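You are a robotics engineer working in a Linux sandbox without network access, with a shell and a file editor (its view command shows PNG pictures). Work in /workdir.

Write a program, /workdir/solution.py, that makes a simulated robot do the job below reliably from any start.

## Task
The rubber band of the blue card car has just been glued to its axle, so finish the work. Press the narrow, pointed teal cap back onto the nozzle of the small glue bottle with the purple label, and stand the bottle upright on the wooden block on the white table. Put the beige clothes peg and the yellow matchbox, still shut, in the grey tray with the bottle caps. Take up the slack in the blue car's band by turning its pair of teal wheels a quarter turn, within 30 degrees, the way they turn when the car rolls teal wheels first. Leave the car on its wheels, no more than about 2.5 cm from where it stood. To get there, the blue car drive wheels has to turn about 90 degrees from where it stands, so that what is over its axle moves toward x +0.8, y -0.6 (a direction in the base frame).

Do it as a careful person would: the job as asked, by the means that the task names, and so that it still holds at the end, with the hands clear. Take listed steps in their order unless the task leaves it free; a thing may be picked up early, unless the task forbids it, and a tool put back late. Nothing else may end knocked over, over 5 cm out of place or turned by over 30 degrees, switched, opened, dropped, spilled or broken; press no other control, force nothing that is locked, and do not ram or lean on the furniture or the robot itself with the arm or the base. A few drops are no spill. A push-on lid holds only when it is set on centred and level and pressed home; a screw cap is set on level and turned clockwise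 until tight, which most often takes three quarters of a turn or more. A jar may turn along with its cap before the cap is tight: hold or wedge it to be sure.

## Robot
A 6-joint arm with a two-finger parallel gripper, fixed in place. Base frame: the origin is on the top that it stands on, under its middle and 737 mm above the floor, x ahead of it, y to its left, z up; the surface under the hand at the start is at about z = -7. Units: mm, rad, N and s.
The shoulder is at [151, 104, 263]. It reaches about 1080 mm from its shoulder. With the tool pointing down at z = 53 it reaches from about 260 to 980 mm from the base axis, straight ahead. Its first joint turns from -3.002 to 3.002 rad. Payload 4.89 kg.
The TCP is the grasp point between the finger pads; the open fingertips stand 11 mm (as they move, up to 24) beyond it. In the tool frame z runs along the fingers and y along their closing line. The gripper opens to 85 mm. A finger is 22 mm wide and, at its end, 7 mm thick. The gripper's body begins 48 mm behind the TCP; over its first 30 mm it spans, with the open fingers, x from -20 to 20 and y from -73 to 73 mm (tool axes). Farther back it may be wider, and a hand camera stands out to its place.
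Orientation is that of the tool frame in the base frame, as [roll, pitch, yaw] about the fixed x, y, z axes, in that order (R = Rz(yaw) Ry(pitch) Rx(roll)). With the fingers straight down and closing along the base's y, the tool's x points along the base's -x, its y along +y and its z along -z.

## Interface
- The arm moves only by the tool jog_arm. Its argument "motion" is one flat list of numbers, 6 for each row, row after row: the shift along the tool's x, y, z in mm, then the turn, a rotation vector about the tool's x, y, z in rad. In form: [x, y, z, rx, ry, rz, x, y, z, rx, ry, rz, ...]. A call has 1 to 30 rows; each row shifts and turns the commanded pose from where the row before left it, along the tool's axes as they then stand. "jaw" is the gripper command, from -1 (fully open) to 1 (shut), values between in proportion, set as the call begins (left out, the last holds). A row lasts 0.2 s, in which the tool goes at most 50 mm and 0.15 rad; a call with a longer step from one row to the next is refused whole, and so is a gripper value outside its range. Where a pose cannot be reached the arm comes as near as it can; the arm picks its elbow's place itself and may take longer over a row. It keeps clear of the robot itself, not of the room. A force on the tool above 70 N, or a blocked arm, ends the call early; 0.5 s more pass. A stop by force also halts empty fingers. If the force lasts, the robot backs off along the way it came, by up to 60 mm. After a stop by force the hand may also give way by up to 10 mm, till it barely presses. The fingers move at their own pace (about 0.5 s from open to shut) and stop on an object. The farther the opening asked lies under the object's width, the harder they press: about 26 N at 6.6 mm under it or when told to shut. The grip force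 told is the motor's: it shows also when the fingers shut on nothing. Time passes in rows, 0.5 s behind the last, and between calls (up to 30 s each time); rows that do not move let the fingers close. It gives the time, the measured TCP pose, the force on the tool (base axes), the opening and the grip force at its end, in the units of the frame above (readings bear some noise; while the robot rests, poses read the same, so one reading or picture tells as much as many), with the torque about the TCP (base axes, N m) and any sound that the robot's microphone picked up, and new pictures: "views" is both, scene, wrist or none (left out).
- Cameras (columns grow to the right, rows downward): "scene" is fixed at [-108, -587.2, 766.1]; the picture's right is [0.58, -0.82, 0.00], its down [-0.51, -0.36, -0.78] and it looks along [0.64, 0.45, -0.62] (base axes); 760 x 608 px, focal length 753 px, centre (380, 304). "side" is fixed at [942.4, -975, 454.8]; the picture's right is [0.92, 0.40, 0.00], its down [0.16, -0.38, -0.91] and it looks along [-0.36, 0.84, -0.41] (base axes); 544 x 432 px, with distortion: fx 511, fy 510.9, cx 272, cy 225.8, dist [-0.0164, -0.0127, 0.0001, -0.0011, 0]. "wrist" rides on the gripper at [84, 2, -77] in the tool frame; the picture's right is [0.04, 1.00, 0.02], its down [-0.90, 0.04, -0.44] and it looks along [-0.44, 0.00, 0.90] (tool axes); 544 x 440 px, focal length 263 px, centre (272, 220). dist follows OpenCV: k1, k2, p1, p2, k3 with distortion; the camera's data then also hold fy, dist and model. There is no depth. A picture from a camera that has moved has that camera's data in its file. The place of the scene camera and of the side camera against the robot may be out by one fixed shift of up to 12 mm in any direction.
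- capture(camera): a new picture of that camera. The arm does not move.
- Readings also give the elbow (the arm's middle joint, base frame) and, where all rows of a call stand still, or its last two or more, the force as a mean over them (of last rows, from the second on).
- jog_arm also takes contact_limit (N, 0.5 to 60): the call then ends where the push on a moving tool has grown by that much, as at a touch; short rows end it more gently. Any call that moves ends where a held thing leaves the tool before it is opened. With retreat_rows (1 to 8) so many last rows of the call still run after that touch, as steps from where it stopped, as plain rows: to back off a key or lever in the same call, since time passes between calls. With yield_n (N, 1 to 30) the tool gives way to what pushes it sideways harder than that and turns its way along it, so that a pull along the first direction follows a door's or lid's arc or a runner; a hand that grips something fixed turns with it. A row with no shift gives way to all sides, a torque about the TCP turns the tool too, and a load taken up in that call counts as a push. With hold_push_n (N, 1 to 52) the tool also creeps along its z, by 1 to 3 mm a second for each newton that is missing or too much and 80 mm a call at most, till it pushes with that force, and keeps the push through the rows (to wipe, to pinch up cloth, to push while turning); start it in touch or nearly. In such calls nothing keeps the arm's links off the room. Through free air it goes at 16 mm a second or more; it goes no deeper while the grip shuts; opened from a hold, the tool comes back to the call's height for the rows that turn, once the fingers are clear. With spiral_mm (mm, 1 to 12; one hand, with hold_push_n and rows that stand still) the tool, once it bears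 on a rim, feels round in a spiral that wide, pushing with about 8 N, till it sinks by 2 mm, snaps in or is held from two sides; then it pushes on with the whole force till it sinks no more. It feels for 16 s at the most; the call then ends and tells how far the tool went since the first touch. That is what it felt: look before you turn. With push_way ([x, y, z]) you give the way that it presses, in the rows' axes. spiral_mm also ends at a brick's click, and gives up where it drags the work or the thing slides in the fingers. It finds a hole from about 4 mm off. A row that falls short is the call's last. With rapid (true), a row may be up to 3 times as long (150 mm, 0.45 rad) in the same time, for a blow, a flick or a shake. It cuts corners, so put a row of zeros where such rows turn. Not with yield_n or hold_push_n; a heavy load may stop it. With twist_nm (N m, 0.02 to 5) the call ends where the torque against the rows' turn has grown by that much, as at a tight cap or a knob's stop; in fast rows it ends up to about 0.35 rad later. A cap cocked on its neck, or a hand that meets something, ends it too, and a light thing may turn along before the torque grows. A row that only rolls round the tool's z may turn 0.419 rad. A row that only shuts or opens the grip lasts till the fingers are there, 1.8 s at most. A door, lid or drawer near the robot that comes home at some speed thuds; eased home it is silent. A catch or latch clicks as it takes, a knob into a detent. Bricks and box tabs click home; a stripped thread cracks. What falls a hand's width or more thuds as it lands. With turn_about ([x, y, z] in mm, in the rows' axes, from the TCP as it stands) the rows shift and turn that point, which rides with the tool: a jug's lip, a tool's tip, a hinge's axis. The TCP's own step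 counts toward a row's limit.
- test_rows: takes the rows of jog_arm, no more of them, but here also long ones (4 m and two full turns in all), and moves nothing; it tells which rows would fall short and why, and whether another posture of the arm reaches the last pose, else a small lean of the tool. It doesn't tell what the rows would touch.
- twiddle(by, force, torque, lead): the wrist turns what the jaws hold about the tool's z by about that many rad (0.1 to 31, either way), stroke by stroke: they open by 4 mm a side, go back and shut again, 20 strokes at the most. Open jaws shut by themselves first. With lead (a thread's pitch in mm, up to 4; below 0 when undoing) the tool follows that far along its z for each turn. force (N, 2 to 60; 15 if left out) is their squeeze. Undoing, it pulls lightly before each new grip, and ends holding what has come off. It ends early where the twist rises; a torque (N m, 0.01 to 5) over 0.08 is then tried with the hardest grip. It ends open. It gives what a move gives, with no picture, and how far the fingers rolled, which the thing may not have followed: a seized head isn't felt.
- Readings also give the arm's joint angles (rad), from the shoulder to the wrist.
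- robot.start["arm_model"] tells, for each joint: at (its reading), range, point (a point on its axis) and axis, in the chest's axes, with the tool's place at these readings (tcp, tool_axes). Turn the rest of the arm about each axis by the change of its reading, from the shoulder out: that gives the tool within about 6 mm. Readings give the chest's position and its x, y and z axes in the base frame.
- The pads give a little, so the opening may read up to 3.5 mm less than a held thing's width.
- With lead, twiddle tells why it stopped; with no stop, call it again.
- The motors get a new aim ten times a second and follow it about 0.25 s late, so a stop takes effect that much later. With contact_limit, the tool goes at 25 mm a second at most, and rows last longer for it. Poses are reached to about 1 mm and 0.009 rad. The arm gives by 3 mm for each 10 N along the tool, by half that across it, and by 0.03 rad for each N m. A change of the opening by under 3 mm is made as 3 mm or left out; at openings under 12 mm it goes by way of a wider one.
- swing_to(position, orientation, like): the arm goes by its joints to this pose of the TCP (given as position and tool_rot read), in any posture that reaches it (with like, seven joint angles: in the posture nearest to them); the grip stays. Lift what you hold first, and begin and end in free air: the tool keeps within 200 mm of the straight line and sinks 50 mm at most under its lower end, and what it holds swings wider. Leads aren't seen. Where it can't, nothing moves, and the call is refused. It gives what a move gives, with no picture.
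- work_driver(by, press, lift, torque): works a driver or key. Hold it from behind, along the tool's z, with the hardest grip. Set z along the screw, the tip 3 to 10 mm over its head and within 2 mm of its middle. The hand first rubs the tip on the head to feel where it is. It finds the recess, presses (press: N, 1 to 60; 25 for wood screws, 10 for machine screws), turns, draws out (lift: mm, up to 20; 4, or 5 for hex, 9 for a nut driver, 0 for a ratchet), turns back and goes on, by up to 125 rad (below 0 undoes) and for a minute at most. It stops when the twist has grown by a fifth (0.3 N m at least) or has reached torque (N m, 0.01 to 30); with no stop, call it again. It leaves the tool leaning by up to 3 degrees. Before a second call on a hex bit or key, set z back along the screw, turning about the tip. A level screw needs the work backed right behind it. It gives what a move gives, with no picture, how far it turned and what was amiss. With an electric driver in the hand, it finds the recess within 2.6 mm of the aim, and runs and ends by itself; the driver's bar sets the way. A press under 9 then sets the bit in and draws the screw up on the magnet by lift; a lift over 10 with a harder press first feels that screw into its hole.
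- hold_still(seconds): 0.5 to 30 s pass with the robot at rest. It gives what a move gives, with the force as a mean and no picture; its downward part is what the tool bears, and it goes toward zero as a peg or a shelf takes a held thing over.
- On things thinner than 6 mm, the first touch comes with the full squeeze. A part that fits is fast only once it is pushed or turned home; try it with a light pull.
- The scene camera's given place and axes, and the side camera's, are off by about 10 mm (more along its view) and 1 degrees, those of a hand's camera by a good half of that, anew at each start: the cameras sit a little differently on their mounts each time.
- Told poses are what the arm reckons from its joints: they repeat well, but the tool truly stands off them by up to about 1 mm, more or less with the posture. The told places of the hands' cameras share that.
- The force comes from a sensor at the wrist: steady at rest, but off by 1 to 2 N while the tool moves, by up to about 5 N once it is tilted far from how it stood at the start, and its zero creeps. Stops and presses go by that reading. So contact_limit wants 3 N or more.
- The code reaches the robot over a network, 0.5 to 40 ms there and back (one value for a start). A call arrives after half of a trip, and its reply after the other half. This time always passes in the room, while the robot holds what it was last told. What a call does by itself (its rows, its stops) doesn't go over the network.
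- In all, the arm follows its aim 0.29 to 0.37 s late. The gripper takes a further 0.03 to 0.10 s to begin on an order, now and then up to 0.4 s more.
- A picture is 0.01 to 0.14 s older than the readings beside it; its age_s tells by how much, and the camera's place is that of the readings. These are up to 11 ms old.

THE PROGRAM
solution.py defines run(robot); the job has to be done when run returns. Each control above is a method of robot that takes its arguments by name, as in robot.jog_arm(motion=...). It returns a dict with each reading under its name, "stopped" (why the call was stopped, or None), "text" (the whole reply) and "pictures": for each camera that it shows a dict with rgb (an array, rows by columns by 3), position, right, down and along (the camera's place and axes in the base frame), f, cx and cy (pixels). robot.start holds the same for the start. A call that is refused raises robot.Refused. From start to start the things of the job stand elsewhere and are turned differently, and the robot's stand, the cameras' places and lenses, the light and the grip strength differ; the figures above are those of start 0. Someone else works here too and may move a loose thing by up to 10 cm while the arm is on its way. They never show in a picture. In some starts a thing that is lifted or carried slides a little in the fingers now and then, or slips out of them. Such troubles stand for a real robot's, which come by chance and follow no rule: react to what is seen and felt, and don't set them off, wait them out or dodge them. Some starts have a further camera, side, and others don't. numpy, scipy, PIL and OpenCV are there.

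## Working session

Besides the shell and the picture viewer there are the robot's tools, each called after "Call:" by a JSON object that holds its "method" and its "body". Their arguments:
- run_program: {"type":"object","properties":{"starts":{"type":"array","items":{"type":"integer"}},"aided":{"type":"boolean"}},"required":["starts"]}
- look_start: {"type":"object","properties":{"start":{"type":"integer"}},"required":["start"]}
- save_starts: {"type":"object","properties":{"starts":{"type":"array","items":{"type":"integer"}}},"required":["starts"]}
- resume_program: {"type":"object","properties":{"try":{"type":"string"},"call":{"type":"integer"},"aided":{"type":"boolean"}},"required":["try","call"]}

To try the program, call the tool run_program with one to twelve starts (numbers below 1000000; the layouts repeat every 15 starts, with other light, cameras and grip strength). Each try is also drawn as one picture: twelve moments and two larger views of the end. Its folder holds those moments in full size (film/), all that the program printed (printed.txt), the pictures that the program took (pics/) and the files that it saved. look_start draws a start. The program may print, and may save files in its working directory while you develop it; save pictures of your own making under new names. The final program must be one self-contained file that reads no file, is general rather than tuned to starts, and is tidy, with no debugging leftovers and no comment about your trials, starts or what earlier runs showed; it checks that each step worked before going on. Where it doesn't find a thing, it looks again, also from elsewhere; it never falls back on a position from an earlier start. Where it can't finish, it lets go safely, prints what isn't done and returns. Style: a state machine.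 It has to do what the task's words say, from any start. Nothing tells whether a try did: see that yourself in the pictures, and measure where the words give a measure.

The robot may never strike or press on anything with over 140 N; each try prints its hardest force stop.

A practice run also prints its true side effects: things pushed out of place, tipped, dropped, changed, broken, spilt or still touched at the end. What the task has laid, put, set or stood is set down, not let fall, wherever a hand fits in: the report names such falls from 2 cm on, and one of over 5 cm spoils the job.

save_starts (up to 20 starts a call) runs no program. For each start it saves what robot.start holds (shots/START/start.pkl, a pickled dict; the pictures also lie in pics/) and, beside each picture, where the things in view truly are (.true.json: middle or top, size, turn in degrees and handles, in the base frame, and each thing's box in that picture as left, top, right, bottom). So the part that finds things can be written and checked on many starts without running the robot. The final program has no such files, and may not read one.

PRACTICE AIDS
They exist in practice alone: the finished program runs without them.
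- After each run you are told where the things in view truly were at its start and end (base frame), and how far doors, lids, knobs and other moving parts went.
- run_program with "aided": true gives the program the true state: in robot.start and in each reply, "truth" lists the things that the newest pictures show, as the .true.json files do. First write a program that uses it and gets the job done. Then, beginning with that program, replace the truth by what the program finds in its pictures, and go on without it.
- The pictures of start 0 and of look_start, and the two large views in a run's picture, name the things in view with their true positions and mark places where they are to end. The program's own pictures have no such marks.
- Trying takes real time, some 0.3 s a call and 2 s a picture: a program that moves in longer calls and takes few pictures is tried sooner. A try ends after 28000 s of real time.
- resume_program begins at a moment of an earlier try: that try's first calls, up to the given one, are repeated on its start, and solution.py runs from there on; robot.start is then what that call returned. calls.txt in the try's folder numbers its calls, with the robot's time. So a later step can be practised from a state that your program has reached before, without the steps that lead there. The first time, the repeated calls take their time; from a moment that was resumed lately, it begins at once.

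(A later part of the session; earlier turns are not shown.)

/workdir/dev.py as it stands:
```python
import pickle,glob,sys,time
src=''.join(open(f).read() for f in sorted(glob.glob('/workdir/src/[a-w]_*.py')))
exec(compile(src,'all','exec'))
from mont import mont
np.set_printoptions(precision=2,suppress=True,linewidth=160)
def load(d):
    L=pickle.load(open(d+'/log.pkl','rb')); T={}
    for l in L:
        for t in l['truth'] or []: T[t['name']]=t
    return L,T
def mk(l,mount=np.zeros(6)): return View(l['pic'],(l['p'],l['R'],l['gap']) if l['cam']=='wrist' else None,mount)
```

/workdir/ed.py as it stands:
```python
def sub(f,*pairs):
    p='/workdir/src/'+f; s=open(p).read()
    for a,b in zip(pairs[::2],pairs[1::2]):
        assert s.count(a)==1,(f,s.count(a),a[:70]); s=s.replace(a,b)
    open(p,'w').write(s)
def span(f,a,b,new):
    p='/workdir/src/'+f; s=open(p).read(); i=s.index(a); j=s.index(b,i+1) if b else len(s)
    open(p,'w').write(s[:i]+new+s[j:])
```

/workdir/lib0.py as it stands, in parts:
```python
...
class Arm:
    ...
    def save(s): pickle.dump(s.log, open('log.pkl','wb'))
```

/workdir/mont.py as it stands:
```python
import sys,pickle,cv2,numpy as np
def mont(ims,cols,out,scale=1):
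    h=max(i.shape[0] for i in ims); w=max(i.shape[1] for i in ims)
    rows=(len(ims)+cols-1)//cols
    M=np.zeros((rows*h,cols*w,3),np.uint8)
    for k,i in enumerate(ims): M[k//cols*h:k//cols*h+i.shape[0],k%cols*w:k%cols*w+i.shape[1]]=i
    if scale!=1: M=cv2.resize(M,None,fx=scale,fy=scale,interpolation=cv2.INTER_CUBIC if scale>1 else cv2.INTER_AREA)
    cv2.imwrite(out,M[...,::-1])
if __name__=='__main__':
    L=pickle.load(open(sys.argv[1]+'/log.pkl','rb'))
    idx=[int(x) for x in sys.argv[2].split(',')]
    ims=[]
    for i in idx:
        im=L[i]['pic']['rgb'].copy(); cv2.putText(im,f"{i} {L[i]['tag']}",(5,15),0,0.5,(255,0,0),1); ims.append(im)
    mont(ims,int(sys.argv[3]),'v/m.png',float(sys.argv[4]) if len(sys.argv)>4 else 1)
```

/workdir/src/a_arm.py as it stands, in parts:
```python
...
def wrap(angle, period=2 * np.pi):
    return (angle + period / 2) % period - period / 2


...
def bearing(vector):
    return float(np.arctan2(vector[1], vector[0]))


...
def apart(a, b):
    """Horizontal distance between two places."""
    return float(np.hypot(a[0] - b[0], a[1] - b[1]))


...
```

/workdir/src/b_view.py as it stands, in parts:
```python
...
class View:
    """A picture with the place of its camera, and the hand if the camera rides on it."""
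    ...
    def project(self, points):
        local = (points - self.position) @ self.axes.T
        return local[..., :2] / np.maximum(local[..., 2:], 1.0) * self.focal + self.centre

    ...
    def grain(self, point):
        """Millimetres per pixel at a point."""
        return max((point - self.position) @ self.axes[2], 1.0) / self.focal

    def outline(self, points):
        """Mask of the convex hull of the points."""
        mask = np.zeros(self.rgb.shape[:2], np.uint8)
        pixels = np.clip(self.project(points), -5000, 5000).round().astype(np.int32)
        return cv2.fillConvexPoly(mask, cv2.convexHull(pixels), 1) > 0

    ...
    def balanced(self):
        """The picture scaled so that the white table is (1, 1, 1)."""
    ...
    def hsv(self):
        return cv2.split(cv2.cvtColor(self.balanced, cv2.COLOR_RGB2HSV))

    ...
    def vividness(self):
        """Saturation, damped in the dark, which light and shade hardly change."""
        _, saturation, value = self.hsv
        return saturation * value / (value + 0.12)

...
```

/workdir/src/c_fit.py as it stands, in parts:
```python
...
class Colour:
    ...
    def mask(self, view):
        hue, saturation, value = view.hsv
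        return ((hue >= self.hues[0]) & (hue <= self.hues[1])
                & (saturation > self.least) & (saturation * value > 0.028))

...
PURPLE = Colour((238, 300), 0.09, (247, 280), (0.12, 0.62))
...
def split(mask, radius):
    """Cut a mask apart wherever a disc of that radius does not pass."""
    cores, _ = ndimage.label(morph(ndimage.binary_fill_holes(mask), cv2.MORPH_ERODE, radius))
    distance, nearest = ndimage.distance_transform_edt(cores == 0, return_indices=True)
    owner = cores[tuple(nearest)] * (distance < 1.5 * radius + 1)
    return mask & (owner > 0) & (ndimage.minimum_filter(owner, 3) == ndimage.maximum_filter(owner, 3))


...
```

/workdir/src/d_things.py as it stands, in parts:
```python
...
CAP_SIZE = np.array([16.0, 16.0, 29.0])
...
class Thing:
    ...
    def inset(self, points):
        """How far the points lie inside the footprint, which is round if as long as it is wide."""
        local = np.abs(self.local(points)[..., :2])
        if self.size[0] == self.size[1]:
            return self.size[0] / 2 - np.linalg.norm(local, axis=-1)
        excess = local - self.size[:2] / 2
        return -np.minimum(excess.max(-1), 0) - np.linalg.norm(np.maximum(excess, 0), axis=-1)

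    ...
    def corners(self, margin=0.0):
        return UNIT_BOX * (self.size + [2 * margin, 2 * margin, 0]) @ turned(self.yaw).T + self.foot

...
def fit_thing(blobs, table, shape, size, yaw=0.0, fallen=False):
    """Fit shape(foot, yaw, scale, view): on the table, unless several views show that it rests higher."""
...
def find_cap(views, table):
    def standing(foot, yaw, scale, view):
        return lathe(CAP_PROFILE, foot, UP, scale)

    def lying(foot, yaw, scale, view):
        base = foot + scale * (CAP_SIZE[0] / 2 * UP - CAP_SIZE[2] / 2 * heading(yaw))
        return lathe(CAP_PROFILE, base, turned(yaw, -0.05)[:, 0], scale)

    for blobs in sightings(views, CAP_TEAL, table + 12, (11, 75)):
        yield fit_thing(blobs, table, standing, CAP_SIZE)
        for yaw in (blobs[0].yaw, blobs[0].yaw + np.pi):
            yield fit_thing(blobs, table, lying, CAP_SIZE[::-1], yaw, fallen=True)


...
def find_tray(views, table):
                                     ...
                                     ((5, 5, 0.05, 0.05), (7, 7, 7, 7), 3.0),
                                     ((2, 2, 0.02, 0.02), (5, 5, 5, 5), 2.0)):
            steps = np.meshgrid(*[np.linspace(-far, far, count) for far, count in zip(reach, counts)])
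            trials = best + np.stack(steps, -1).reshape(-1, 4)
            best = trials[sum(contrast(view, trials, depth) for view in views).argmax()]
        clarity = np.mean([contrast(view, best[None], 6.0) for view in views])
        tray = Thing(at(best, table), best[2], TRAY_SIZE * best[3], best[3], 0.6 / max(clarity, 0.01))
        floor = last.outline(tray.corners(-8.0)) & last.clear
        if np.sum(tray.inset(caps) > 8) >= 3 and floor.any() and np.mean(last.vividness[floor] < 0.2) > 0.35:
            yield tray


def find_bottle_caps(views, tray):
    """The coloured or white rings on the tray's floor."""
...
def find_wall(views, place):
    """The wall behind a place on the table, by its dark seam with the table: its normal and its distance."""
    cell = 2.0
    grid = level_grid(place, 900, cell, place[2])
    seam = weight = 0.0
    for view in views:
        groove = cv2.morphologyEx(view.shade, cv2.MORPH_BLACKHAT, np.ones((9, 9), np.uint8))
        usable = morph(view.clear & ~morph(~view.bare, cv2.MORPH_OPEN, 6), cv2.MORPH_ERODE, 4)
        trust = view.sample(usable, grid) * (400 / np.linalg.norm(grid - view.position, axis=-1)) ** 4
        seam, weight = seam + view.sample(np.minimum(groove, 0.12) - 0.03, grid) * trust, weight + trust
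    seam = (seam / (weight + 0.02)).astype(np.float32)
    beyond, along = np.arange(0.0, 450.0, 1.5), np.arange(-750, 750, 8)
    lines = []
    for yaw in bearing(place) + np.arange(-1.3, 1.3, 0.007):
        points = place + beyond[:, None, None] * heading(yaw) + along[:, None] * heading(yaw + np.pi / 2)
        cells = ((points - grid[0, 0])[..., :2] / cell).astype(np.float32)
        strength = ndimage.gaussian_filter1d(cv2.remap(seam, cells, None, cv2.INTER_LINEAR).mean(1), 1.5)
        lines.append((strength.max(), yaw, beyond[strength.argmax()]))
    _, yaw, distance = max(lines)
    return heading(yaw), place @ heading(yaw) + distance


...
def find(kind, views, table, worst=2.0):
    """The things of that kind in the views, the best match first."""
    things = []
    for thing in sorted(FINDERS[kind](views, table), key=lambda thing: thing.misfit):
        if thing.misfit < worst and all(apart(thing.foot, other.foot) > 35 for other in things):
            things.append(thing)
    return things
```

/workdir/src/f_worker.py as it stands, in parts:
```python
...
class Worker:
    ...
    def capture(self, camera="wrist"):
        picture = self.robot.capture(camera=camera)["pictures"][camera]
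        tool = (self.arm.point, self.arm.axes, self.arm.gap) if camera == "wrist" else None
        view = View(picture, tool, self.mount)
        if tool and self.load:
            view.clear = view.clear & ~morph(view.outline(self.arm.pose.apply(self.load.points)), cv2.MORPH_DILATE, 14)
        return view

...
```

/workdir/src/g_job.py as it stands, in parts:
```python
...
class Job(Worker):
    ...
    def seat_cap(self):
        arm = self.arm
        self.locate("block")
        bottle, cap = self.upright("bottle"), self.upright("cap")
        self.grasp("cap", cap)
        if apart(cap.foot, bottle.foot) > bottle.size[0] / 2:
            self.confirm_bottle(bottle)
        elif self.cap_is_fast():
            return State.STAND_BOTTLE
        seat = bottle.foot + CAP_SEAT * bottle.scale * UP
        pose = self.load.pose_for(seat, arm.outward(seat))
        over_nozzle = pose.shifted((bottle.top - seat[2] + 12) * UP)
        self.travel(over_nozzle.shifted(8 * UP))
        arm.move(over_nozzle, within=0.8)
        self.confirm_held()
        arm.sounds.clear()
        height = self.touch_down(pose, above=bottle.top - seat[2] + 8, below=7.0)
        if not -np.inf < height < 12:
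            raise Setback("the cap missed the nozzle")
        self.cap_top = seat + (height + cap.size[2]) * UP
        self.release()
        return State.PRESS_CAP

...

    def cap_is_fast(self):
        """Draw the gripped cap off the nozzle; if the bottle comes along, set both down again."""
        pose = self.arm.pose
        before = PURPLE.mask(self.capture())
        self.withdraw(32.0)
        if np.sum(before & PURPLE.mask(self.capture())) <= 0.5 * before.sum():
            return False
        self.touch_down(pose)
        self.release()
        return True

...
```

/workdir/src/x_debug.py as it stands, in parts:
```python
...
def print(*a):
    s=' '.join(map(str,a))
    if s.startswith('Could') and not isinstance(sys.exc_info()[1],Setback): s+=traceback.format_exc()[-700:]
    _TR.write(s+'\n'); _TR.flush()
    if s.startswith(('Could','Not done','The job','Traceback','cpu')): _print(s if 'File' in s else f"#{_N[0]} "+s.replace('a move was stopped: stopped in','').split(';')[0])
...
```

Call:
{"method": "run_program", "body": {"starts": [77,81,83,89], "aided": true}}

```text
start 77: the program ran to its end; ended at 348 s after 181 calls; force stops 0; side effects: none; picture: runs/029_start77/film.png
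truly, at the start (base frame, mm): instant glue bottle middle [330.0, -398.0, 26.0], turned 92.0 degrees; wooden block top top [631.0, -528.0, 14.0], turned -36.0 degrees; beige clothes peg middle [620.0, -383.0, -2.0], turned 19.0 degrees; cap tray middle [487.0, 292.0, 3.0], turned -37.0 degrees; matchbox middle [655.0, -251.0, 1.0], turned 122.0 degrees; blue car drive wheels middle [572.0, -209.0, 7.0], turned to -0.0 degrees (shut 0.0, open 360.0); instant glue cap middle [437.0, -357.0, 7.0], turned -95.0 degrees
truly, at the end (base frame, mm): instant glue bottle middle [630.0, -527.0, 46.0], turned 113.0 degrees; wooden block top top [631.0, -528.0, 14.0], turned -36.0 degrees; beige clothes peg middle [620.0, -383.0, -2.0], turned 19.0 degrees; cap tray middle [487.0, 292.0, 3.0], turned -37.0 degrees; matchbox middle [655.0, -251.0, 1.0], turned 122.0 degrees; blue car drive wheels middle [572.0, -209.0, 7.0], turned to -0.0 degrees (shut 0.0, open 360.0); instant glue cap middle [630.0, -527.0, 68.0], turned -178.0 degrees; wooden block middle [631.0, -528.0, 4.0], turned -42.0 degrees; matchstick middle [660.0, -443.0, -5.0], turned -27.0 degrees; matchstick end middle [677.0, -452.0, -5.0], turned -27.0 degrees; matchstick middle [664.0, -423.0, -5.0], turned 0.0 degrees; jaw of the beige clothes peg middle [625.0, -389.0, -2.0], turned to -0.0 degrees (shut 0.0, open 20.0); matchstick end middle [684.0, -423.0, -5.0], turned 0.0 degrees; matchstick middle [768.0, -358.0, -5.0], turned -62.0 degrees; matchbox tray middle [655.0, -251.0, -2.0], slid to 0.0 (shut 0.0, open 41.0); hot glue stick middle [905.0, -435.0, -3.0], turned 44.0 degrees
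truly, parts that move: blue car drive wheels turns from 0 (shut) to 360 (open) degrees: -0 at the start, -0 to -0 on the way, -0 at the end; blue car front wheels turns from 0 (shut) to 360 (open) degrees: -0 at the start, -0 to -0 on the way, -0 at the end; matchbox tray slides from 0 (shut) to 41 (open) mm: 0 at the start, 0 to 0 on the way, 0 at the end; jaw of the beige clothes peg turns from 0 (shut) to 20 (open) degrees: -0 at the start, -0 to -0 on the way, -0 at the end
#54 Could not set the cap on the nozzle: the cap slipped out of the fingers
#181 The job is done.
#181 cpu 33 pics 51

start 81: the program ran to its end; ended at 447 s after 242 calls; force stops 0; side effects: none; picture: runs/029_start81/film.png
truly, at the start (base frame, mm): instant glue bottle middle [466.0, -95.0, 28.0], turned -95.0 degrees; wooden block top top [805.0, -6.0, 16.0], turned 2.0 degrees; beige clothes peg middle [856.0, 406.0, -2.0], turned 60.0 degrees; cap tray middle [79.0, 580.0, 3.0], turned 172.0 degrees; matchbox middle [988.0, 147.0, 1.0], turned -138.0 degrees; blue car drive wheels middle [538.0, 231.0, 8.0], turned to 0.0 degrees (shut 0.0, open 360.0); pierced orange bottle cap middle [348.0, 407.0, -1.0], turned -28.0 degrees; wheel and axle middle [276.0, 349.0, 27.0], turned -4.0 degrees; pierced green bottle cap middle [351.0, 473.0, -1.0], turned -14.0 degrees; wheel and axle middle [271.0, 422.0, 27.0], turned 26.0 degrees; blue car front wheels middle [452.0, 232.0, 9.0], turned to 0.0 degrees (shut 0.0, open 360.0); rubber band car middle [494.0, 231.0, 10.0], turned -4.0 degrees; reed sleeve middle [198.0, 378.0, -4.0], turned 79.0 degrees; reed sleeve middle [196.0, 348.0, -4.0], turned 94.0 degrees; short card strip middle [206.0, 437.0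, -6.0], turned -6.0 degrees; short card strip middle [203.0, 463.0, -6.0], turned 10.0 degrees
truly, at the end (base frame, mm): instant glue bottle middle [805.0, -6.0, 51.0], turned -76.0 degrees; wooden block top top [805.0, -6.0, 16.0], turned 2.0 degrees; beige clothes peg middle [856.0, 406.0, -2.0], turned 60.0 degrees; cap tray middle [79.0, 580.0, 3.0], turned 172.0 degrees; matchbox middle [988.0, 147.0, 1.0], turned -138.0 degrees; blue car drive wheels middle [538.0, 231.0, 8.0], turned to 0.0 degrees (shut 0.0, open 360.0); instant glue cap middle [805.0, -6.0, 75.0], turned 122.0 degrees; wooden block middle [805.0, -6.0, 5.0], turned -4.0 degrees; matchstick middle [763.0, 176.0, -6.0], turned -85.0 degrees; matchstick middle [708.0, 227.0, -6.0], turned 35.0 degrees; matchbox tray middle [988.0, 147.0, -2.0], slid to 0.0 (shut 0.0, open 46.0); hot glue stick middle [981.0, 263.0, -3.0], turned -98.0 degrees; hot glue stick middle [973.0, 301.0, -3.0], turned -91.0 degrees; rubber band middle [797.0, 368.0, -6.0]; rubber band middle [731.0, 383.0, -6.0]; rubber band car middle [494.0, 231.0, 10.0], turned -4.0 degrees
truly, parts that move: blue car drive wheels turns from 0 (shut) to 360 (open) degrees: 0 at the start, 0 to 0 on the way, 0 at the end; blue car front wheels turns from 0 (shut) to 360 (open) degrees: 0 at the start, 0 to 0 on the way, 0 at the end; matchbox tray slides from 0 (shut) to 46 (open) mm: 0 at the start, 0 to 0 on the way, 0 at the end
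#58 Could not set the cap on the nozzle: the cap slipped out of the fingers
#110 Could not set the cap on the nozzle:  row 6: the held thing left the tool
#242 The job is done.
#242 cpu 44 pics 71

start 83: the program ran to its end; ended at 409 s after 218 calls; force stops 0; side effects: none; picture: runs/029_start83/film.png
truly, at the start (base frame, mm): instant glue bottle middle [683.0, -105.0, 34.0], turned 8.0 degrees; wooden block top top [901.0, 56.0, 22.0], turned 4.0 degrees; beige clothes peg middle [755.0, 283.0, 5.0], turned 114.0 degrees; cap tray middle [273.0, 630.0, 10.0], turned -4.0 degrees; matchbox middle [900.0, 195.0, 7.0], turned -135.0 degrees; blue car drive wheels middle [626.0, 279.0, 14.0], turned to 0.0 degrees (shut 0.0, open 360.0); card offcut middle [317.0, 214.0, 0.0], turned 54.0 degrees; blue car front wheels middle [541.0, 277.0, 15.0], turned to 0.0 degrees (shut 0.0, open 360.0); rubber band car middle [583.0, 278.0, 17.0], turned -2.0 degrees; instant glue cap middle [621.0, 71.0, 14.0], turned -58.0 degrees; wheel and axle middle [362.0, 386.0, 33.0], turned -2.0 degrees; card offcut middle [260.0, 330.0, 0.0], turned 63.0 degrees; card offcut middle [227.0, 303.0, 0.0], turned 20.0 degrees; reed sleeve middle [282.0, 381.0, 2.0], turned 103.0 degrees; pierced orange bottle cap middle [445.0, 439.0, 5.0], turned -5.0 degrees; reed sleeve middle [283.0, 411.0, 2.0], turned -87.0 degrees
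truly, at the end (base frame, mm): instant glue bottle middle [901.0, 57.0, 57.0], turned 82.0 degrees; wooden block top top [901.0, 56.0, 22.0], turned 4.0 degrees; beige clothes peg middle [755.0, 283.0, 5.0], turned 114.0 degrees; cap tray middle [273.0, 630.0, 10.0], turned -4.0 degrees; matchbox middle [900.0, 195.0, 7.0], turned -135.0 degrees; blue car drive wheels middle [626.0, 279.0, 14.0], turned to 0.0 degrees (shut 0.0, open 360.0); instant glue cap middle [901.0, 57.0, 81.0], turned 149.0 degrees; wooden block middle [901.0, 56.0, 11.0], turned -2.0 degrees; matchstick end middle [830.0, 191.0, 1.0], turned -13.0 degrees; matchbox tray middle [900.0, 195.0, 5.0], slid to 0.0 (shut 0.0, open 45.0); matchstick middle [810.0, 195.0, 1.0], turned -13.0 degrees; matchstick end middle [839.0, 211.0, 1.0], turned -47.0 degrees; matchstick middle [825.0, 227.0, 1.0], turned -47.0 degrees; matchstick middle [837.0, 233.0, 1.0], turned -14.0 degrees; jaw of the beige clothes peg middle [763.0, 290.0, 5.0], turned to -0.0 degrees (shut 0.0, open 20.0); hot glue stick middle [1064.0, 331.0, 3.0], turned -96.0 degrees
truly, parts that move: blue car drive wheels turns from 0 (shut) to 360 (open) degrees: 0 at the start, 0 to 0 on the way, 0 at the end; blue car front wheels turns from 0 (shut) to 360 (open) degrees: 0 at the start, 0 to 0 on the way, 0 at the end; jaw of the beige clothes peg turns from 0 (shut) to 20 (open) degrees: -0 at the start, -0 to -0 on the way, -0 at the end; matchbox tray slides from 0 (shut) to 45 (open) mm: 0 at the start, 0 to 0 on the way, 0 at the end
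#55 Could not set the cap on the nozzle: the cap slipped out of the fingers
#163 Could not stand the bottle on the block:  row 8: the held thing left the tool
#218 The job is done.
#218 cpu 37 pics 59

start 89: the program ran to its end; ended at 792 s after 415 calls; force stops 0; side effects: none; picture: runs/029_start89/film.png
truly, at the start (base frame, mm): instant glue bottle middle [510.0, 117.0, 29.0], turned -137.0 degrees; wooden block top top [919.0, 103.0, 16.0], turned 12.0 degrees; beige clothes peg middle [728.0, 374.0, -3.0], turned -118.0 degrees; cap tray middle [28.0, 575.0, 3.0], turned -86.0 degrees; matchbox middle [1021.0, 224.0, 0.0], turned 53.0 degrees; blue car drive wheels middle [606.0, 297.0, 8.0], turned to -0.0 degrees (shut 0.0, open 360.0); instant glue cap middle [636.0, 78.0, 8.0], turned -36.0 degrees; blue car front wheels middle [519.0, 283.0, 9.0], turned to -0.0 degrees (shut 0.0, open 360.0); rubber band car middle [562.0, 290.0, 10.0], turned 6.0 degrees; rubber band middle [584.0, 298.0, 11.0]; card offcut middle [318.0, 223.0, -7.0], turned 169.0 degrees; card offcut middle [275.0, 269.0, -7.0], turned 73.0 degrees; wheel and axle middle [320.0, 371.0, 28.0], turned 6.0 degrees
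truly, at the end (base frame, mm): instant glue bottle middle [918.0, 103.0, 52.0], turned 43.0 degrees; wooden block top top [919.0, 103.0, 16.0], turned 12.0 degrees; beige clothes peg middle [728.0, 374.0, -3.0], turned -118.0 degrees; cap tray middle [28.0, 575.0, 3.0], turned -86.0 degrees; matchbox middle [1021.0, 224.0, 0.0], turned 53.0 degrees; blue car drive wheels middle [606.0, 297.0, 8.0], turned to -0.0 degrees (shut 0.0, open 360.0); instant glue cap middle [918.0, 103.0, 77.0], turned 49.0 degrees; wooden block middle [919.0, 103.0, 4.0], turned 6.0 degrees; matchstick middle [891.0, 260.0, -6.0], turned 77.0 degrees; matchstick end middle [895.0, 282.0, -6.0], turned 77.0 degrees; matchbox tray middle [1021.0, 224.0, -2.0], slid to 0.0 (shut 0.0, open 47.0); matchstick middle [793.0, 324.0, -6.0], turned 34.0 degrees; jaw of the beige clothes peg middle [719.0, 376.0, -3.0], turned to -0.0 degrees (shut 0.0, open 20.0); hot glue stick middle [1050.0, 407.0, -4.0], turned -88.0 degrees; rubber band car middle [562.0, 290.0, 10.0], turned 6.0 degrees; rubber band middle [845.0, 481.0, -7.0]
truly, parts that move: blue car drive wheels turns from 0 (shut) to 360 (open) degrees: -0 at the start, -0 to -0 on the way, -0 at the end; blue car front wheels turns from 0 (shut) to 360 (open) degrees: -0 at the start, -0 to -0 on the way, -0 at the end; jaw of the beige clothes peg turns from 0 (shut) to 20 (open) degrees: -0 at the start, -0 to -0 on the way, -0 at the end; matchbox tray slides from 0 (shut) to 47 (open) mm: 0 at the start, 0 to 0 on the way, 0 at the end
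#78 Could not set the cap on the nozzle: the cap slipped out of the fingers
#415 Not done: set the cap on the nozzle, press the cap home
#415 cpu 69 pics 103
```

```bash
cd /workdir && for s in 77 81 83 89; do echo == $s; grep -E "FALLEN.*None|Could|cap_is_fast|press_cap|touch_down|set_aside" runs/029_start$s/trace.txt | sed 's/P(\[[^)]*)//; s/T(\[[^)]*)/T/' | cut -c1-110 | head -24; done
```

```text
== 77
  [48|10] touch_down() -> -2.70 at [ 616.3 -102.1   17.6] F[ 0.2  0.4 -0.1] g0.0 
Could not set the cap on the nozzle: the cap slipped out of the fingers
  [170|28] grasp(cap, T) -> None at [ 447.5 -380.1   22.4] F[-0.7  0.8  0.3] g12.7 
  [170 #81] set_aside()
    [185|28] touch_down() -> 1.58 at [ 512.3 -360.5   21.4] F[-1.5  0.6  1.6] g12.7 
  [221|32] touch_down() -> 4.66 at [ 328.8 -399.    66. ] F[-0.5  0.4  0.2] g14.9 
[231|32] touch_down() -> -3.83 at [ 328.7 -399.7   86.3] F[0.  0.3 0. ] g0.0 
[242|32] press_cap() -> State.STAND_BOTTLE at [ 328.5 -398.9  127.4] F[-0.2  0.4 -0.5] g0.0 ['heard: snap']
  [286|41] touch_down() -> 0.20 at [ 329.  -398.    61.4] F[ 0.2  1.  -0.1] g15.1 
  [289|41] cap_is_fast() -> True
  [329|47] touch_down() -> 0.26 at [ 630.  -527.3   51.4] F[-0.3  0.9  0.3] g20.5 
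== 81
  [46|10] touch_down() -> -3.60 at [499.3 343.2  16.7] F[-0.1 -0.3  0.3] g0.0 
Could not set the cap on the nozzle: the cap slipped out of the fingers
  [187|33] grasp(cap, T) -> None at [533.9 -29.9  17.1] F[ 0.7 -0.9  0.6] g13.6 
  [187 #91] set_aside()
    [197|33] touch_down() -> 1.73 at [509.3 104.8  32.4] F[-0.2 -0.1  0.9] g13.6 
Could not set the cap on the nozzle: a move was stopped: stopped in row 6: the held thing left the tool; the c
  [277|48] grasp(cap, T) -> None at [500.3  43.6  21.4] F[-0.2  0.   1.3] g14.7 
  [277 #143] set_aside()
    [288|48] touch_down() -> 1.50 at [546.3  96.9  21.2] F[ 0.8 -1.   1.4] g14.7 
  [323|52] touch_down() -> 6.24 at [465.6 -95.4  69.5] F[-0.2 -0.2  0.7] g17.2 
[335|52] touch_down() -> -2.02 at [466.  -95.6  92.9] F[ 0.1 -0.3  0.3] g0.0 
[344|52] press_cap() -> State.STAND_BOTTLE at [466.2 -95.4 133. ] F[ 0.1 -0.1  0.2] g0.0 ['heard: snap']
  [386|61] touch_down() -> -0.50 at [467.3 -94.1  64.4] F[-0.7 -0.2  0.6] g16.3 
  [389|61] cap_is_fast() -> True
  [427|67] touch_down() -> 0.36 at [804.   -6.3  52.8] F[ 0.4 -0.3  0.5] g22.8 
== 83
  [45|10] touch_down() -> 3.30 at [586.7 168.6  23.6] F[ 0.4 -0.3  0.3] g0.0 
Could not set the cap on the nozzle: the cap slipped out of the fingers
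  [168|28] grasp(cap, T) -> None at [635.7  71.2  28.2] F[ 0.4  0.3 -0.5] g14.4 
  [168 #82] set_aside()
    [180|28] touch_down() -> 1.08 at [647.9 133.7  28. ] F[ 0.2  3.  -1.7] g14.4 
  [217|32] touch_down() -> 3.78 at [ 682.8 -106.    76.1] F[-0.2 -0.2  0.2] g16.4 
[227|32] touch_down() -> -3.52 at [ 683.  -105.2   99. ] F[-0.3 -0.1  0.4] g0.0 
[235|32] press_cap() -> State.STAND_BOTTLE at [ 682.  -104.9  139.1] F[-0.5  0.  -1. ] g0.0 ['heard: snap']
  [276|41] touch_down() -> 0.40 at [ 683.2 -105.2   70.6] F[-0.3  0.3  0.6] g16.8 
  [279|41] cap_is_fast() -> True
Could not stand the bottle on the block: a move was stopped: stopped in row 8: the held thing left the tool; t
  [346|51] grasp(bottle, T) -> None at [794.6 -15.6  27.8] F[-0.2  0.6  0.2] g22.8 
  [346 #184] set_aside()
    [357|51] touch_down() -> 0.83 at [758.3 120.1  34.4] F[ 1.2 -1.  -0.9] g22.4 
  [390|55] touch_down() -> 0.08 at [901.2  56.5  58.9] F[-0.1 -0.1  0.6] g22.4 
== 89
  [47|10] touch_down() -> -3.90 at [581.4 179.8  16.4] F[ 0.3 -0.6  0.7] g0.0 
Could not set the cap on the nozzle: the cap slipped out of the fingers
  [248|44] grasp(cap, T) -> None at [652.5  36.9  20.9] F[ 1.6 -0.3 -0.4] g15.2 
  [248 #115] set_aside()
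    [260|44] touch_down() -> 1.81 at [677.5 171.2  21.3] F[ 2.3 -1.  -1.5] g15.2 
  [297|48] touch_down() -> 4.75 at [510.9 115.4  71.5] F[ 0.9 -0.9  1.6] g17.6 
[306|48] touch_down() -> 0.01 at [510.2 116.3  98.2] F[ 0.5 -0.7  0.7] g0.0 
[316|48] press_cap() -> State.STAND_BOTTLE at [509.8 116.6 138.5] F[ 0.6 -0.6  0.5] g0.0 ['heard: snap']
  [358|57] cap_is_fast() -> False
  [371|57] touch_down() -> -1.31 at [512.1 114.6  65. ] F[ 0.2 -0.4  1.4] g17.2 
[379|57] touch_down() -> 0.67 at [512.  114.1  92.5] F[ 0.8 -0.8  1.5] g0.0 
[402|57] press_cap() -> State.SEAT_CAP at [511.8 114.3 132.7] F[ 0.2 -0.7  0.7] g0.0 []
  [441|66] cap_is_fast() -> False
  [453|66] touch_down() -> -1.17 at [514.2 115.   65.1] F[ 0.4 -0.5  1.2] g17.6 
[461|66] touch_down() -> 1.04 at [514.3 114.7  92.7] F[ 0.2 -1.2  1.4] g0.0 
[484|66] press_cap() -> State.SEAT_CAP at [515.7 115.1 132.6] F[ 0.3 -1.   0.2] g0.0 []
  [525|75] cap_is_fast() -> False
  [538|75] touch_down() -> -1.51 at [514.  115.7  64.3] F[ 0.2 -0.3  1.3] g16.8 
[546|75] touch_down() -> 1.11 at [514.9 115.6  92.5] F[ 0.2 -1.   1.2] g0.0 
[569|75] press_cap() -> State.SEAT_CAP at [515.3 114.6 133.3] F[ 0.7 -0.2  0.4] g0.0 []
  [608|84] cap_is_fast() -> False
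  [620|84] touch_down() -> -0.98 at [514.8 112.7  65.4] F[0.6 0.2 1.5] g17.6 
[628|84] touch_down() -> 0.70 at [514.7 113.6  92.5] F[0.5 0.3 1.8] g0.0 
[650|84] press_cap() -> State.SEAT_CAP at [515.3 113.3 133.4] F[ 1.  -0.3  0.5] g0.0 []
```

```bash
cd /workdir && python3 mont.py runs/029_start89 55,56 2 && cp v/m.png v/m1.png && python3 mont.py runs/029_start83 39,40 2 && python3 -c "
import cv2,numpy as np
cv2.imwrite('v/m.png',cv2.resize(np.vstack([cv2.imread('v/m1.png'),cv2.imread('v/m.png')]),None,fx=.8,fy=.8))"; sed -n 5,22p runs/029_start89/trace.txt | cut -c1-150
```

```text
  [102|19] inspect(tray, [551.4 284.5  -7.9]) -> T([898.1  93.3  -7.9] y-85 s0.837 m1.98 w104.6)
  [111|21] inspect(tray, [898.1  93.3  -7.9]) -> None
  [124|23] inspect(tray, [ 42.1 571.1  -7.9]) -> T([ 29.  575.9  -7.9] y-86 s1.067 m0.97 w133.3)
[124 #51] seat_cap()
  [140|25] inspect(block, [919.7 102.8  -7.9]) -> T([918.5 102.6  -8. ] y5 s1.062 m0.74 w73.2)
  [149|27] inspect(bottle, [510.4 116.2  -7.9]) -> T([510.1 115.8  -8. ] y0 s1.064 m0.72 w23.4)
  [156|29] inspect(cap, [637.   76.9  -7.9]) -> T([636.1  77.5  -7.9] y0 s1.050 m0.43 w16.8)
  [156|29] plan_grasp -> (-1.97, (P([636.1  77.5  20.2] y0 p0.00), 36.80, 16.80))
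  [169|30] grasp(cap, T([636.1  77.5  -7.9] y0 s1.050 m0.43 w16.8)) -> None at [636.1  77.1  20. ] F[ 0.5 -0.9  0.8] g17.6 
Could not set the cap on the nozzle: the cap slipped out of the fingers
[178 #78] let_go()
[181 #80] seat_cap()
  [190|32] inspect(block, [918.5 102.6  -8. ]) -> T([918.7 102.6  -8. ] y5 s1.064 m0.73 w73.4)
  [199|34] inspect(bottle, [510.1 115.8  -8. ]) -> T([510.  116.   -7.8] y0 s1.078 m0.65 w23.7)
  [206|36] inspect(cap, [477.5 182.3  -7.9]) -> T([607.2 264.8   0.3] y-170 s1.015 m1.69 FALLEN w16.2)
  [227|41] inspect(cap, [607.2 264.8   0.3]) -> T([644.5  45.6  -7.9] y-48 s1.006 m0.42 FALLEN w16.1)
  [235|43] inspect(cap, [644.5  45.6  -7.9]) -> T([644.2  46.   -7.9] y-47 s1.040 m0.46 FALLEN w16.6)
  [235|43] plan_grasp -> (3.99, (P([652.9  36.6  21.1] y133 p0.42), 34.63, 16.63))
```

View /workdir/v/m.png

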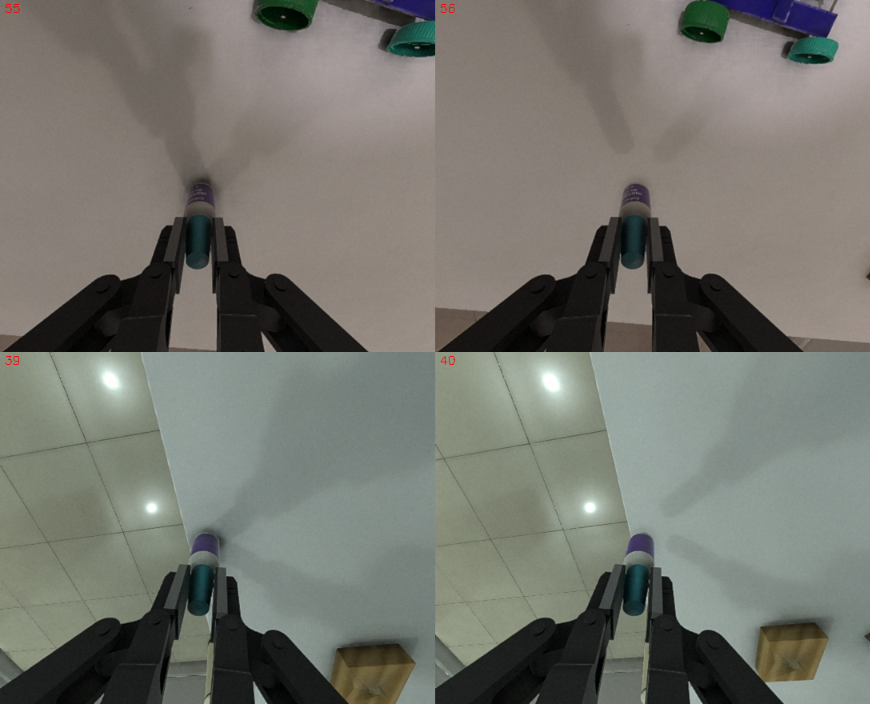

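```bash
cd /workdir && python3 - <<'E'
import glob,re,collections,numpy as np
D=collections.defaultdict(list)
for f in sorted(glob.glob('runs/0[12]*/trace.txt')):
    if int(f[5:8])<15: continue
    for l in open(f):
        m=re.search(r'\|(\d+)\] inspect\((\w+), (\[.*?\])\) -> T\((\[.*?\]) y\S+ s(\S+) m(\S+)( FALLEN)?',l)
        if m: D[m[2]].append((float(m[6]),float(m[5]),f[5:-10].replace('_start','_'),m[1],re.sub(r'\.\d|\s+',' ',m[4]).replace('  ',' '),m[7] or ''))
for k,v in D.items():
    a=np.array([x[:2] for x in v]); print(k,len(v),'misfit',np.percentile(a[:,0],[50,90,98]).round(2),'scale',np.percentile(a[:,1],[0,2,98,100]).round(2))
    for x in sorted(v)[-4:]: print('    ',*x)
E
grep -c . /dev/null; for d in runs/02[0-9]_*; do n=$(sed '/seat_cap\|wind/q' $d/trace.txt 2>/dev/null | grep -c 'inspect(tray'); [ "$n" -gt 1 ] && echo $d $n; done; sed -n 1,5p runs/029_start89/trace.txt | cut -c1-150
```

```text
tray 241 misfit [0.89 1.02 1.69] scale [0.82 0.91 1.07 1.12]
     1.77 0.877 028_329 13 [556 251 -8. ] 
     1.86 0.817 028_329 19 [318 469 -8. ] 
     1.96 0.85 028_328 13 [279. 468 -3. ] 
     1.98 0.837 029_89 19 [898 93 -7 ] 
block 140 misfit [0.66 0.77 0.8 ] scale [0.91 0.92 1.06 1.06]
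     0.8 0.927 023_62 33 [ 630 -527 -6 ] 
     0.8 1.063 029_89 101 [918 102 -8. ] 
     0.81 1.061 028_318 37 [960 -50 -3 ] 
     1.91 1.05 020_228 35 [960 -49 -3 ] 
bottle 164 misfit [0.64 0.91 1.08] scale [0.88 0.9  1.11 1.12]
     1.08 1.088 029_83 50 [797 -15 -0 ]  FALLEN
     1.08 1.114 023_64 28 [648 110 -9 ]  FALLEN
     1.19 1.119 023_64 26 [648 110 -9 ]  FALLEN
     1.66 0.938 020_240 31 [ 597 -435 -6 ] 
cap 76 misfit [0.52 0.74 0.95] scale [0.9  0.92 1.07 1.07]
     0.76 1.059 029_89 54 [511 115 37. ] 
     0.79 1.059 029_89 63 [513 115 36 ] 
     1.11 0.904 028_320 19 [537 -6 0. ] 
     1.69 1.015 029_89 36 [607 264 0 ]  FALLEN
peg 96 misfit [0.82 1.09 1.16] scale [0.87 0.87 1.06 1.06]
     1.13 0.873 024_301 41 [ 463 -167 -3 ] 
     1.16 1.024 020_228 43 [1007 408. -3 ] 
     1.16 1.038 020_243 42 [1001 339 -2 ] 
     1.24 1.052 017_221 43 [471 610 -5 ] 
matchbox 40 misfit [0.86 1.03 1.25] scale [0.92 0.92 1.06 1.06]
     1.08 0.916 022_215 60 [963 144 -1. ] 
     1.12 0.916 021_215 44 [963 144 -0 ] 
     1.24 0.917 017_215 44 [963 144 -0 ] 
     1.3 0.938 024_312 51 [997 127 -9 ] 
car 75 misfit [0.72 1.28 1.54] scale [0.9  0.9  1.05 1.06]
     1.44 0.935 024_312 57 [565 178 -8 ] 
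     1.52 1.04 028_318 71 [668 202 -3. ] 
     1.55 1.039 028_318 68 [647 203 -3 ] 
     1.6 1.019 017_221 57 [606 244 -5 ] 
0
runs/020_start243 2
runs/023_start67 2
runs/024_start302 2
runs/024_start310 2
runs/028_start318 2
runs/028_start321 2
runs/028_start328 3
runs/028_start329 5
runs/028_start330 2
runs/029_start81 2
runs/029_start89 4
[0 #0] survey()
  [47|10] touch_down(P([581.5 179.5  20.3] y5 p0.00)) -> -3.90 at [581.4 179.8  16.4] F[ 0.3 -0.6  0.7] g0.0 
  [49|10] feel_table() -> -7.90
  [86|15] inspect(tray, [544.9 331.9  -7.9]) -> None
  [102|19] inspect(tray, [551.4 284.5  -7.9]) -> T([898.1  93.3  -7.9] y-85 s0.837 m1.98 w104.6)
```

```bash
cd /workdir && grep -h 'inspect(tray' runs/01[5-9]*/trace.txt runs/02*/trace.txt | grep -o 's[01]\.[0-9]* m[0-9.]*' | sort -k2 | tail -12 | tr '\n' ';'; echo; cat > t_leads.py <<'E'
from dev import *
import re,os
from multiprocessing import Pool
cv2.setNumThreads(1)
def one(d):
    c=f'/tmp/leads_{os.path.basename(d)}.pkl'
    if os.path.exists(c) and len(sys.argv)<2: return pickle.load(open(c,'rb'))
    try:
        L,T=load(d); mount=np.load(d+'/mount.npy'); R=pickle.load(open(d+'/room.pkl','rb')); S=pickle.load(open(d+'/start.pkl','rb'))
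    except Exception: return None
    m=re.findall(r'inspect\(tray.*?T\(\[(.*?)\]',open(d+'/trace.txt').read())
    true=np.array(m[-1].split(),float)
    V=[mk(l,mount) for l in L[:10]]+[View(p) for n,p in S['pictures'].items() if n!='wrist']
    out=[(i,t.foot,t.misfit,t.scale,v.grain(t.foot),apart(t.foot,true)) for i,v in enumerate(V) for t in find('tray',[v],R['table'],worst=2.6)]
    pickle.dump((d,out),open(c,'wb'))
    return d,out
if __name__=='__main__':
  with Pool(os.cpu_count()) as p: res=[x for x in p.map(one,sorted(glob.glob('runs/02[0-589]_*'))) if x]
  for d,out in res:
    rk=[(m+g/4-0.25*sum(apart(f,o[1])<40 for o in out),e,m,s,i) for i,f,m,s,g,e in out]
    good=[r for r in rk if r[1]<60]; bad=[r for r in rk if r[1]>=60]
    f=lambda x: f"{len(x)} r{min(x)[0]:.2f} m{min(y[2] for y in x):.2f} v{min(x)[4]}" if x else '-'
    if not good or bad and min(bad)[0]-min(good)[0]<0.7: print(d[5:8],d[14:],'good',f(good),'| bad',f(bad))
  print(len(res))
  for lo,hi in ((0,60),(60,9999)):
    a=np.array([(o[2],o[3]) for _,out in res for o in out if lo<=o[5]<hi]); print(len(a),np.percentile(a,[0,5,25,50,75,95],axis=0).T)
E
nproc; time python3 t_leads.py
```

```text
s0.933 m1.12;s0.930 m1.14;s0.913 m1.19;s0.910 m1.21;s0.910 m1.24;s0.940 m1.43;s1.040 m1.68;s1.123 m1.72;s0.877 m1.77;s0.817 m1.86;s0.850 m1.96;s0.837 m1.98;
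2
020 225 good 3 r0.95 m1.10 v4 | bad 19 r1.47 m1.10 v11
020 228 good 3 r1.00 m1.07 v4 | bad 11 r1.17 m1.54 v8
020 240 good 3 r1.07 m1.01 v10 | bad 13 r1.28 m1.66 v8
020 243 good 4 r1.14 m1.24 v4 | bad 10 r1.01 m1.41 v11
023 61 good 2 r1.06 m1.02 v4 | bad 10 r1.38 m1.23 v1
023 62 good 3 r1.05 m1.12 v4 | bad 7 r1.35 m1.18 v10
023 64 good 3 r1.33 m1.28 v4 | bad 17 r1.71 m1.85 v9
023 67 good 3 r0.88 m1.09 v10 | bad 20 r1.05 m1.57 v7
023 72 good 2 r1.18 m0.99 v4 | bad 12 r1.52 m1.59 v2
024 301 good 3 r0.95 m1.07 v10 | bad 11 r1.42 m1.63 v11
024 307 good 4 r0.73 m1.09 v4 | bad 14 r1.03 m1.26 v11
024 310 good 3 r1.26 m1.11 v4 | bad 12 r1.16 m1.46 v9
024 312 good 3 r0.98 m1.17 v10 | bad 13 r1.31 m1.29 v8
025 76 good 2 r1.18 m1.06 v4 | bad 12 r1.68 m1.30 v11
025 79 good 5 r0.88 m1.10 v10 | bad 20 r0.97 m1.41 v10
025 86 good 3 r1.03 m1.11 v4 | bad 17 r1.22 m1.79 v2
028 315 good 3 r1.01 m1.18 v10 | bad 13 r1.38 m1.49 v11
028 318 good 2 r1.58 m1.22 v4 | bad 13 r1.41 m1.60 v11
028 320 good 2 r1.41 m1.07 v4 | bad 12 r1.70 m1.25 v11
028 321 good 2 r1.30 m1.21 v10 | bad 8 r1.46 m1.33 v6
028 328 good 2 r1.42 m1.13 v10 | bad 12 r1.20 m1.32 v6
028 329 good 1 r1.79 m1.32 v4 | bad 18 r1.18 m1.61 v3
028 330 good 1 r1.54 m1.18 v4 | bad 13 r1.46 m1.24 v10
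029 81 good 2 r1.55 m1.19 v10 | bad 13 r1.23 m1.64 v9
029 83 good 4 r0.76 m1.09 v4 | bad 7 r1.34 m1.49 v11
029 89 good 3 r1.26 m1.25 v4 | bad 19 r1.19 m1.60 v6
32
92 [[0.99 1.04 1.12 1.22 1.4  1.79]
 [0.86 0.94 1.01 1.06 1.1  1.14]]
403 [[1.1  1.49 1.88 2.14 2.37 2.56]
 [0.79 0.79 0.83 0.88 0.94 1.05]]
real	1m34.015s
user	2m45.359s
sys	0m8.887s
```

```bash
cd /workdir && cat > t_feat.py <<'E'
from dev import *
import re,os
from multiprocessing import Pool
cv2.setNumThreads(1)
def one(d):
    try:
        L,T=load(d); mount=np.load(d+'/mount.npy'); R=pickle.load(open(d+'/room.pkl','rb')); S=pickle.load(open(d+'/start.pkl','rb'))
    except Exception: return []
    m=re.findall(r'inspect\(tray.*?T\(\[(.*?)\]',open(d+'/trace.txt').read())
    true=np.array(m[-1].split(),float)
    V=[mk(l,mount) for l in L[:10]]+[View(p) for n,p in S['pictures'].items() if n!='wrist']
    C=[mk(l,mount) for l in L if l['tag']=='tray']
    out=[]
    for i,v in enumerate(V+C[:2]+C[-2:]):
        for t in find('tray',[v],R['table'],worst=2.6):
            floor=v.outline(t.corners(-8.0))&v.clear
            grey=floor&(v.vividness<0.2)
            ring=v.outline(t.corners(25.0))&~v.outline(t.corners(5.0))&v.clear&(v.vividness<0.2)
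            val=v.hsv[2]
            out.append((apart(t.foot,true)<60,i>=len(V),t.misfit,t.scale,np.median(val[grey]),np.percentile(val[grey],85),
                        np.median(val[grey])/(np.median(val[ring]) if ring.any() else 1),len(find_bottle_caps([v],t)),
                        floor.sum()/max(cv2.contourArea(cv2.convexHull(v.project(t.corners(-8.)).astype(np.float32))),1),np.mean(v.vividness[floor]>0.3),
                        np.median(v.balanced[grey][:,0]/v.balanced[grey][:,1])))
    return out
if __name__=='__main__':
  with Pool(2) as p: res=np.array(sum(p.map(one,sorted(glob.glob('runs/02[0-589]_*'))),[]),float)
  np.save('/tmp/feat.npy',res)
  for j,n in enumerate('misfit scale medV p85V ratio caps seen vivid rg'.split()):
    print(n.ljust(7),*[np.percentile(res[m,j+2],[0,3,25,75,97,100]) for m in ((res[:,0]==1)&(res[:,1]==0),(res[:,0]==1)&(res[:,1]==1),res[:,0]==0)])
E
time python3 t_feat.py
```

```text
misfit  [0.99 1.02 1.12 1.4  2.09 2.37] [0.77 0.8  0.85 1.03 1.33 2.11] [1.1  1.41 1.9  2.36 2.57 2.6 ]
scale   [0.86 0.91 1.01 1.1  1.15 1.21] [0.89 0.9  0.94 1.06 1.08 1.1 ] [0.79 0.79 0.83 0.94 1.09 1.18]
medV    [0.33 0.37 0.42 0.47 0.51 0.54] [0.33 0.34 0.38 0.47 0.52 0.52] [0.2  0.48 0.83 1.   1.42 1.67]
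p85V    [0.43 0.45 0.51 0.58 0.82 0.9 ] [0.44 0.45 0.49 0.61 0.67 1.1 ] [0.33 0.76 0.91 1.12 1.52 1.77]
ratio   [0.44 0.46 0.5  0.55 0.59 0.63] [0.36 0.38 0.41 0.53 0.59 0.63] [0.23 0.56 0.86 0.98 1.06 1.17]
caps    [0.   0.73 4.   5.   6.   6.  ] [3.   3.69 6.   6.   6.31 8.  ] [0. 0. 0. 3. 4. 5.]
seen    [0.56 0.66 1.02 1.04 1.07 1.1 ] [0.29 1.   1.01 1.02 1.02 1.02] [0.1  0.28 0.72 1.04 1.07 1.09]
vivid   [0.08 0.12 0.15 0.18 0.23 0.24] [0.16 0.17 0.19 0.35 0.4  0.4 ] [0.   0.1  0.15 0.29 0.51 0.6 ]
rg      [0.94 0.94 0.95 0.97 0.98 0.99] [0.94 0.94 0.95 0.96 0.97 0.98] [0.95 0.98 1.   1.   1.02 1.07]
real	2m12.070s
user	3m56.761s
sys	0m7.539s
```

```bash
cd /workdir && python3 - <<'E'
from ed import *
sub('d_things.py','''        if np.sum(tray.inset(caps) > 8) >= 3 and floor.any() and np.mean(last.vividness[floor] < 0.2) > 0.35:
            yield tray
''','''        grey = floor & (last.vividness < 0.2)
        if np.sum(tray.inset(caps) > 8) >= 3 and grey.sum() > 0.35 * floor.sum():
            yield replace(tray, misfit=tray.misfit + 6 * max(0.0, np.median(last.hsv[2][grey]) - 0.62))
''',
'''            yield fit_thing(blobs, table, lying, CAP_SIZE[::-1], yaw, fallen=True)
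''','''            cap = fit_thing(blobs, table, lying, CAP_SIZE[::-1], yaw, fallen=True)
            yield replace(cap, misfit=1.4 * cap.misfit)
''')
sub('g_job.py','elif self.cap_is_fast():','elif self.cap_is_fast(bottle):','def cap_is_fast(self):','def cap_is_fast(self, bottle):',
'''        pose = self.arm.pose
        before = PURPLE.mask(self.capture())
''','''        pose, view = self.arm.pose, self.capture()
        before = PURPLE.mask(view) & view.outline(bottle.corners(3.0))
''')
E
time python3 t_leads.py redo
```

```text
020 225 good 3 r0.95 m1.10 v4 | bad 3 r1.57 m1.10 v11
023 61 good 2 r1.06 m1.02 v4 | bad 1 r1.59 m1.23 v11
023 62 good 3 r1.05 m1.12 v4 | bad 1 r1.35 m1.18 v10
028 318 good 2 r1.58 m1.22 v4 | bad 3 r2.02 m2.03 v7
028 320 good 2 r1.41 m1.07 v4 | bad 2 r1.70 m1.25 v11
028 321 good 2 r1.30 m1.21 v10 | bad 2 r1.82 m1.33 v11
028 330 good 1 r1.54 m1.18 v4 | bad 2 r1.46 m1.24 v10
32
92 [[0.99 1.04 1.12 1.22 1.4  1.79]
 [0.86 0.94 1.01 1.06 1.1  1.14]]
45 [[1.1  1.23 1.85 2.23 2.4  2.58]
 [0.8  0.81 0.83 0.88 0.96 1.05]]
real	1m31.508s
user	2m45.466s
sys	0m8.500s
```

```bash
cd /workdir && python3 - <<'E'
import pickle,glob,re,collections
for f in sorted(glob.glob('/tmp/leads_*.pkl')):
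    d,out=pickle.load(open(f,'rb'))
    b=[f"v{i} m{m:.2f} e{e:.0f}" for i,ft,m,s,g,e in out if e>60 and m<1.9]
    if b: print(d[-8:],b)
E
for d in runs/02[0248]_*; do grep -B0 -H 'inspect(.*None' $d/trace.txt | grep -v 'tray' | sed 's/runs.//; s/.trace.txt://; s/-> None//' | cut -c1-70; done | grep -v 020_start225
```

```text
start225 ['v10 m1.69 e371', 'v11 m1.10 e89']
_start61 ['v11 m1.23 e73']
_start62 ['v10 m1.18 e60']
_start64 ['v10 m1.85 e99']
_start67 ['v7 m1.69 e671', 'v11 m1.62 e68']
start304 ['v10 m1.73 e1000']
_start86 ['v2 m1.87 e705']
start320 ['v11 m1.25 e73']
start321 ['v11 m1.33 e87']
start330 ['v10 m1.24 e77', 'v11 m1.40 e61']
--
```

```bash
cd /workdir && python3 - <<'E'
from ed import *
sub('d_things.py','np.arange(0.0, 450.0, 1.5)','np.arange(-90.0, 520.0, 1.5)','"""The wall behind a place on the table, by its dark seam','"""The wall near a place on the table, by its dark seam')
E
cat > t_wall2.py <<'E'
from dev import *
import os
from multiprocessing import Pool
cv2.setNumThreads(1)
def one(f):
    d,out=pickle.load(open(f,'rb'))
    L,T=load(d); mount=np.load(d+'/mount.npy'); R=pickle.load(open(d+'/room.pkl','rb'))
    V=[mk(l,mount) for l in L[:10]]
    near=sorted([o for o in out if o[5]<100],key=lambda o:o[5]); n0,d0=R['wall']; p=near[0][1]; r=[]
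    for lead in (near[0][1],near[-1][1],R['hub']):
        n,dd=find_wall(V,lead); r+=[np.degrees(wrap(bearing(n)-bearing(n0))),(dd-p@n)-(d0-p@n0)]
    return [int(d.split('start')[1]),d0-p@n0,d0-R['hub']@n0,*r]
if __name__=='__main__':
  with Pool(2) as p: a=np.array(p.map(one,sorted(glob.glob('/tmp/leads_*.pkl'))))
  print(a.min(0)); print(a.max(0)); print(a[np.abs(a[:,3:]).max(1)>20])
E
time python3 t_wall2.py
```

```text
[ 61.    73.51 385.13  -0.62  -4.69  -0.83  -4.55  -0.48  -4.99]
[330.   128.8  446.06   0.45   5.47   0.44   7.     0.46   6.18]
[]
real	1m47.334s
user	3m17.390s
sys	0m10.833s
```

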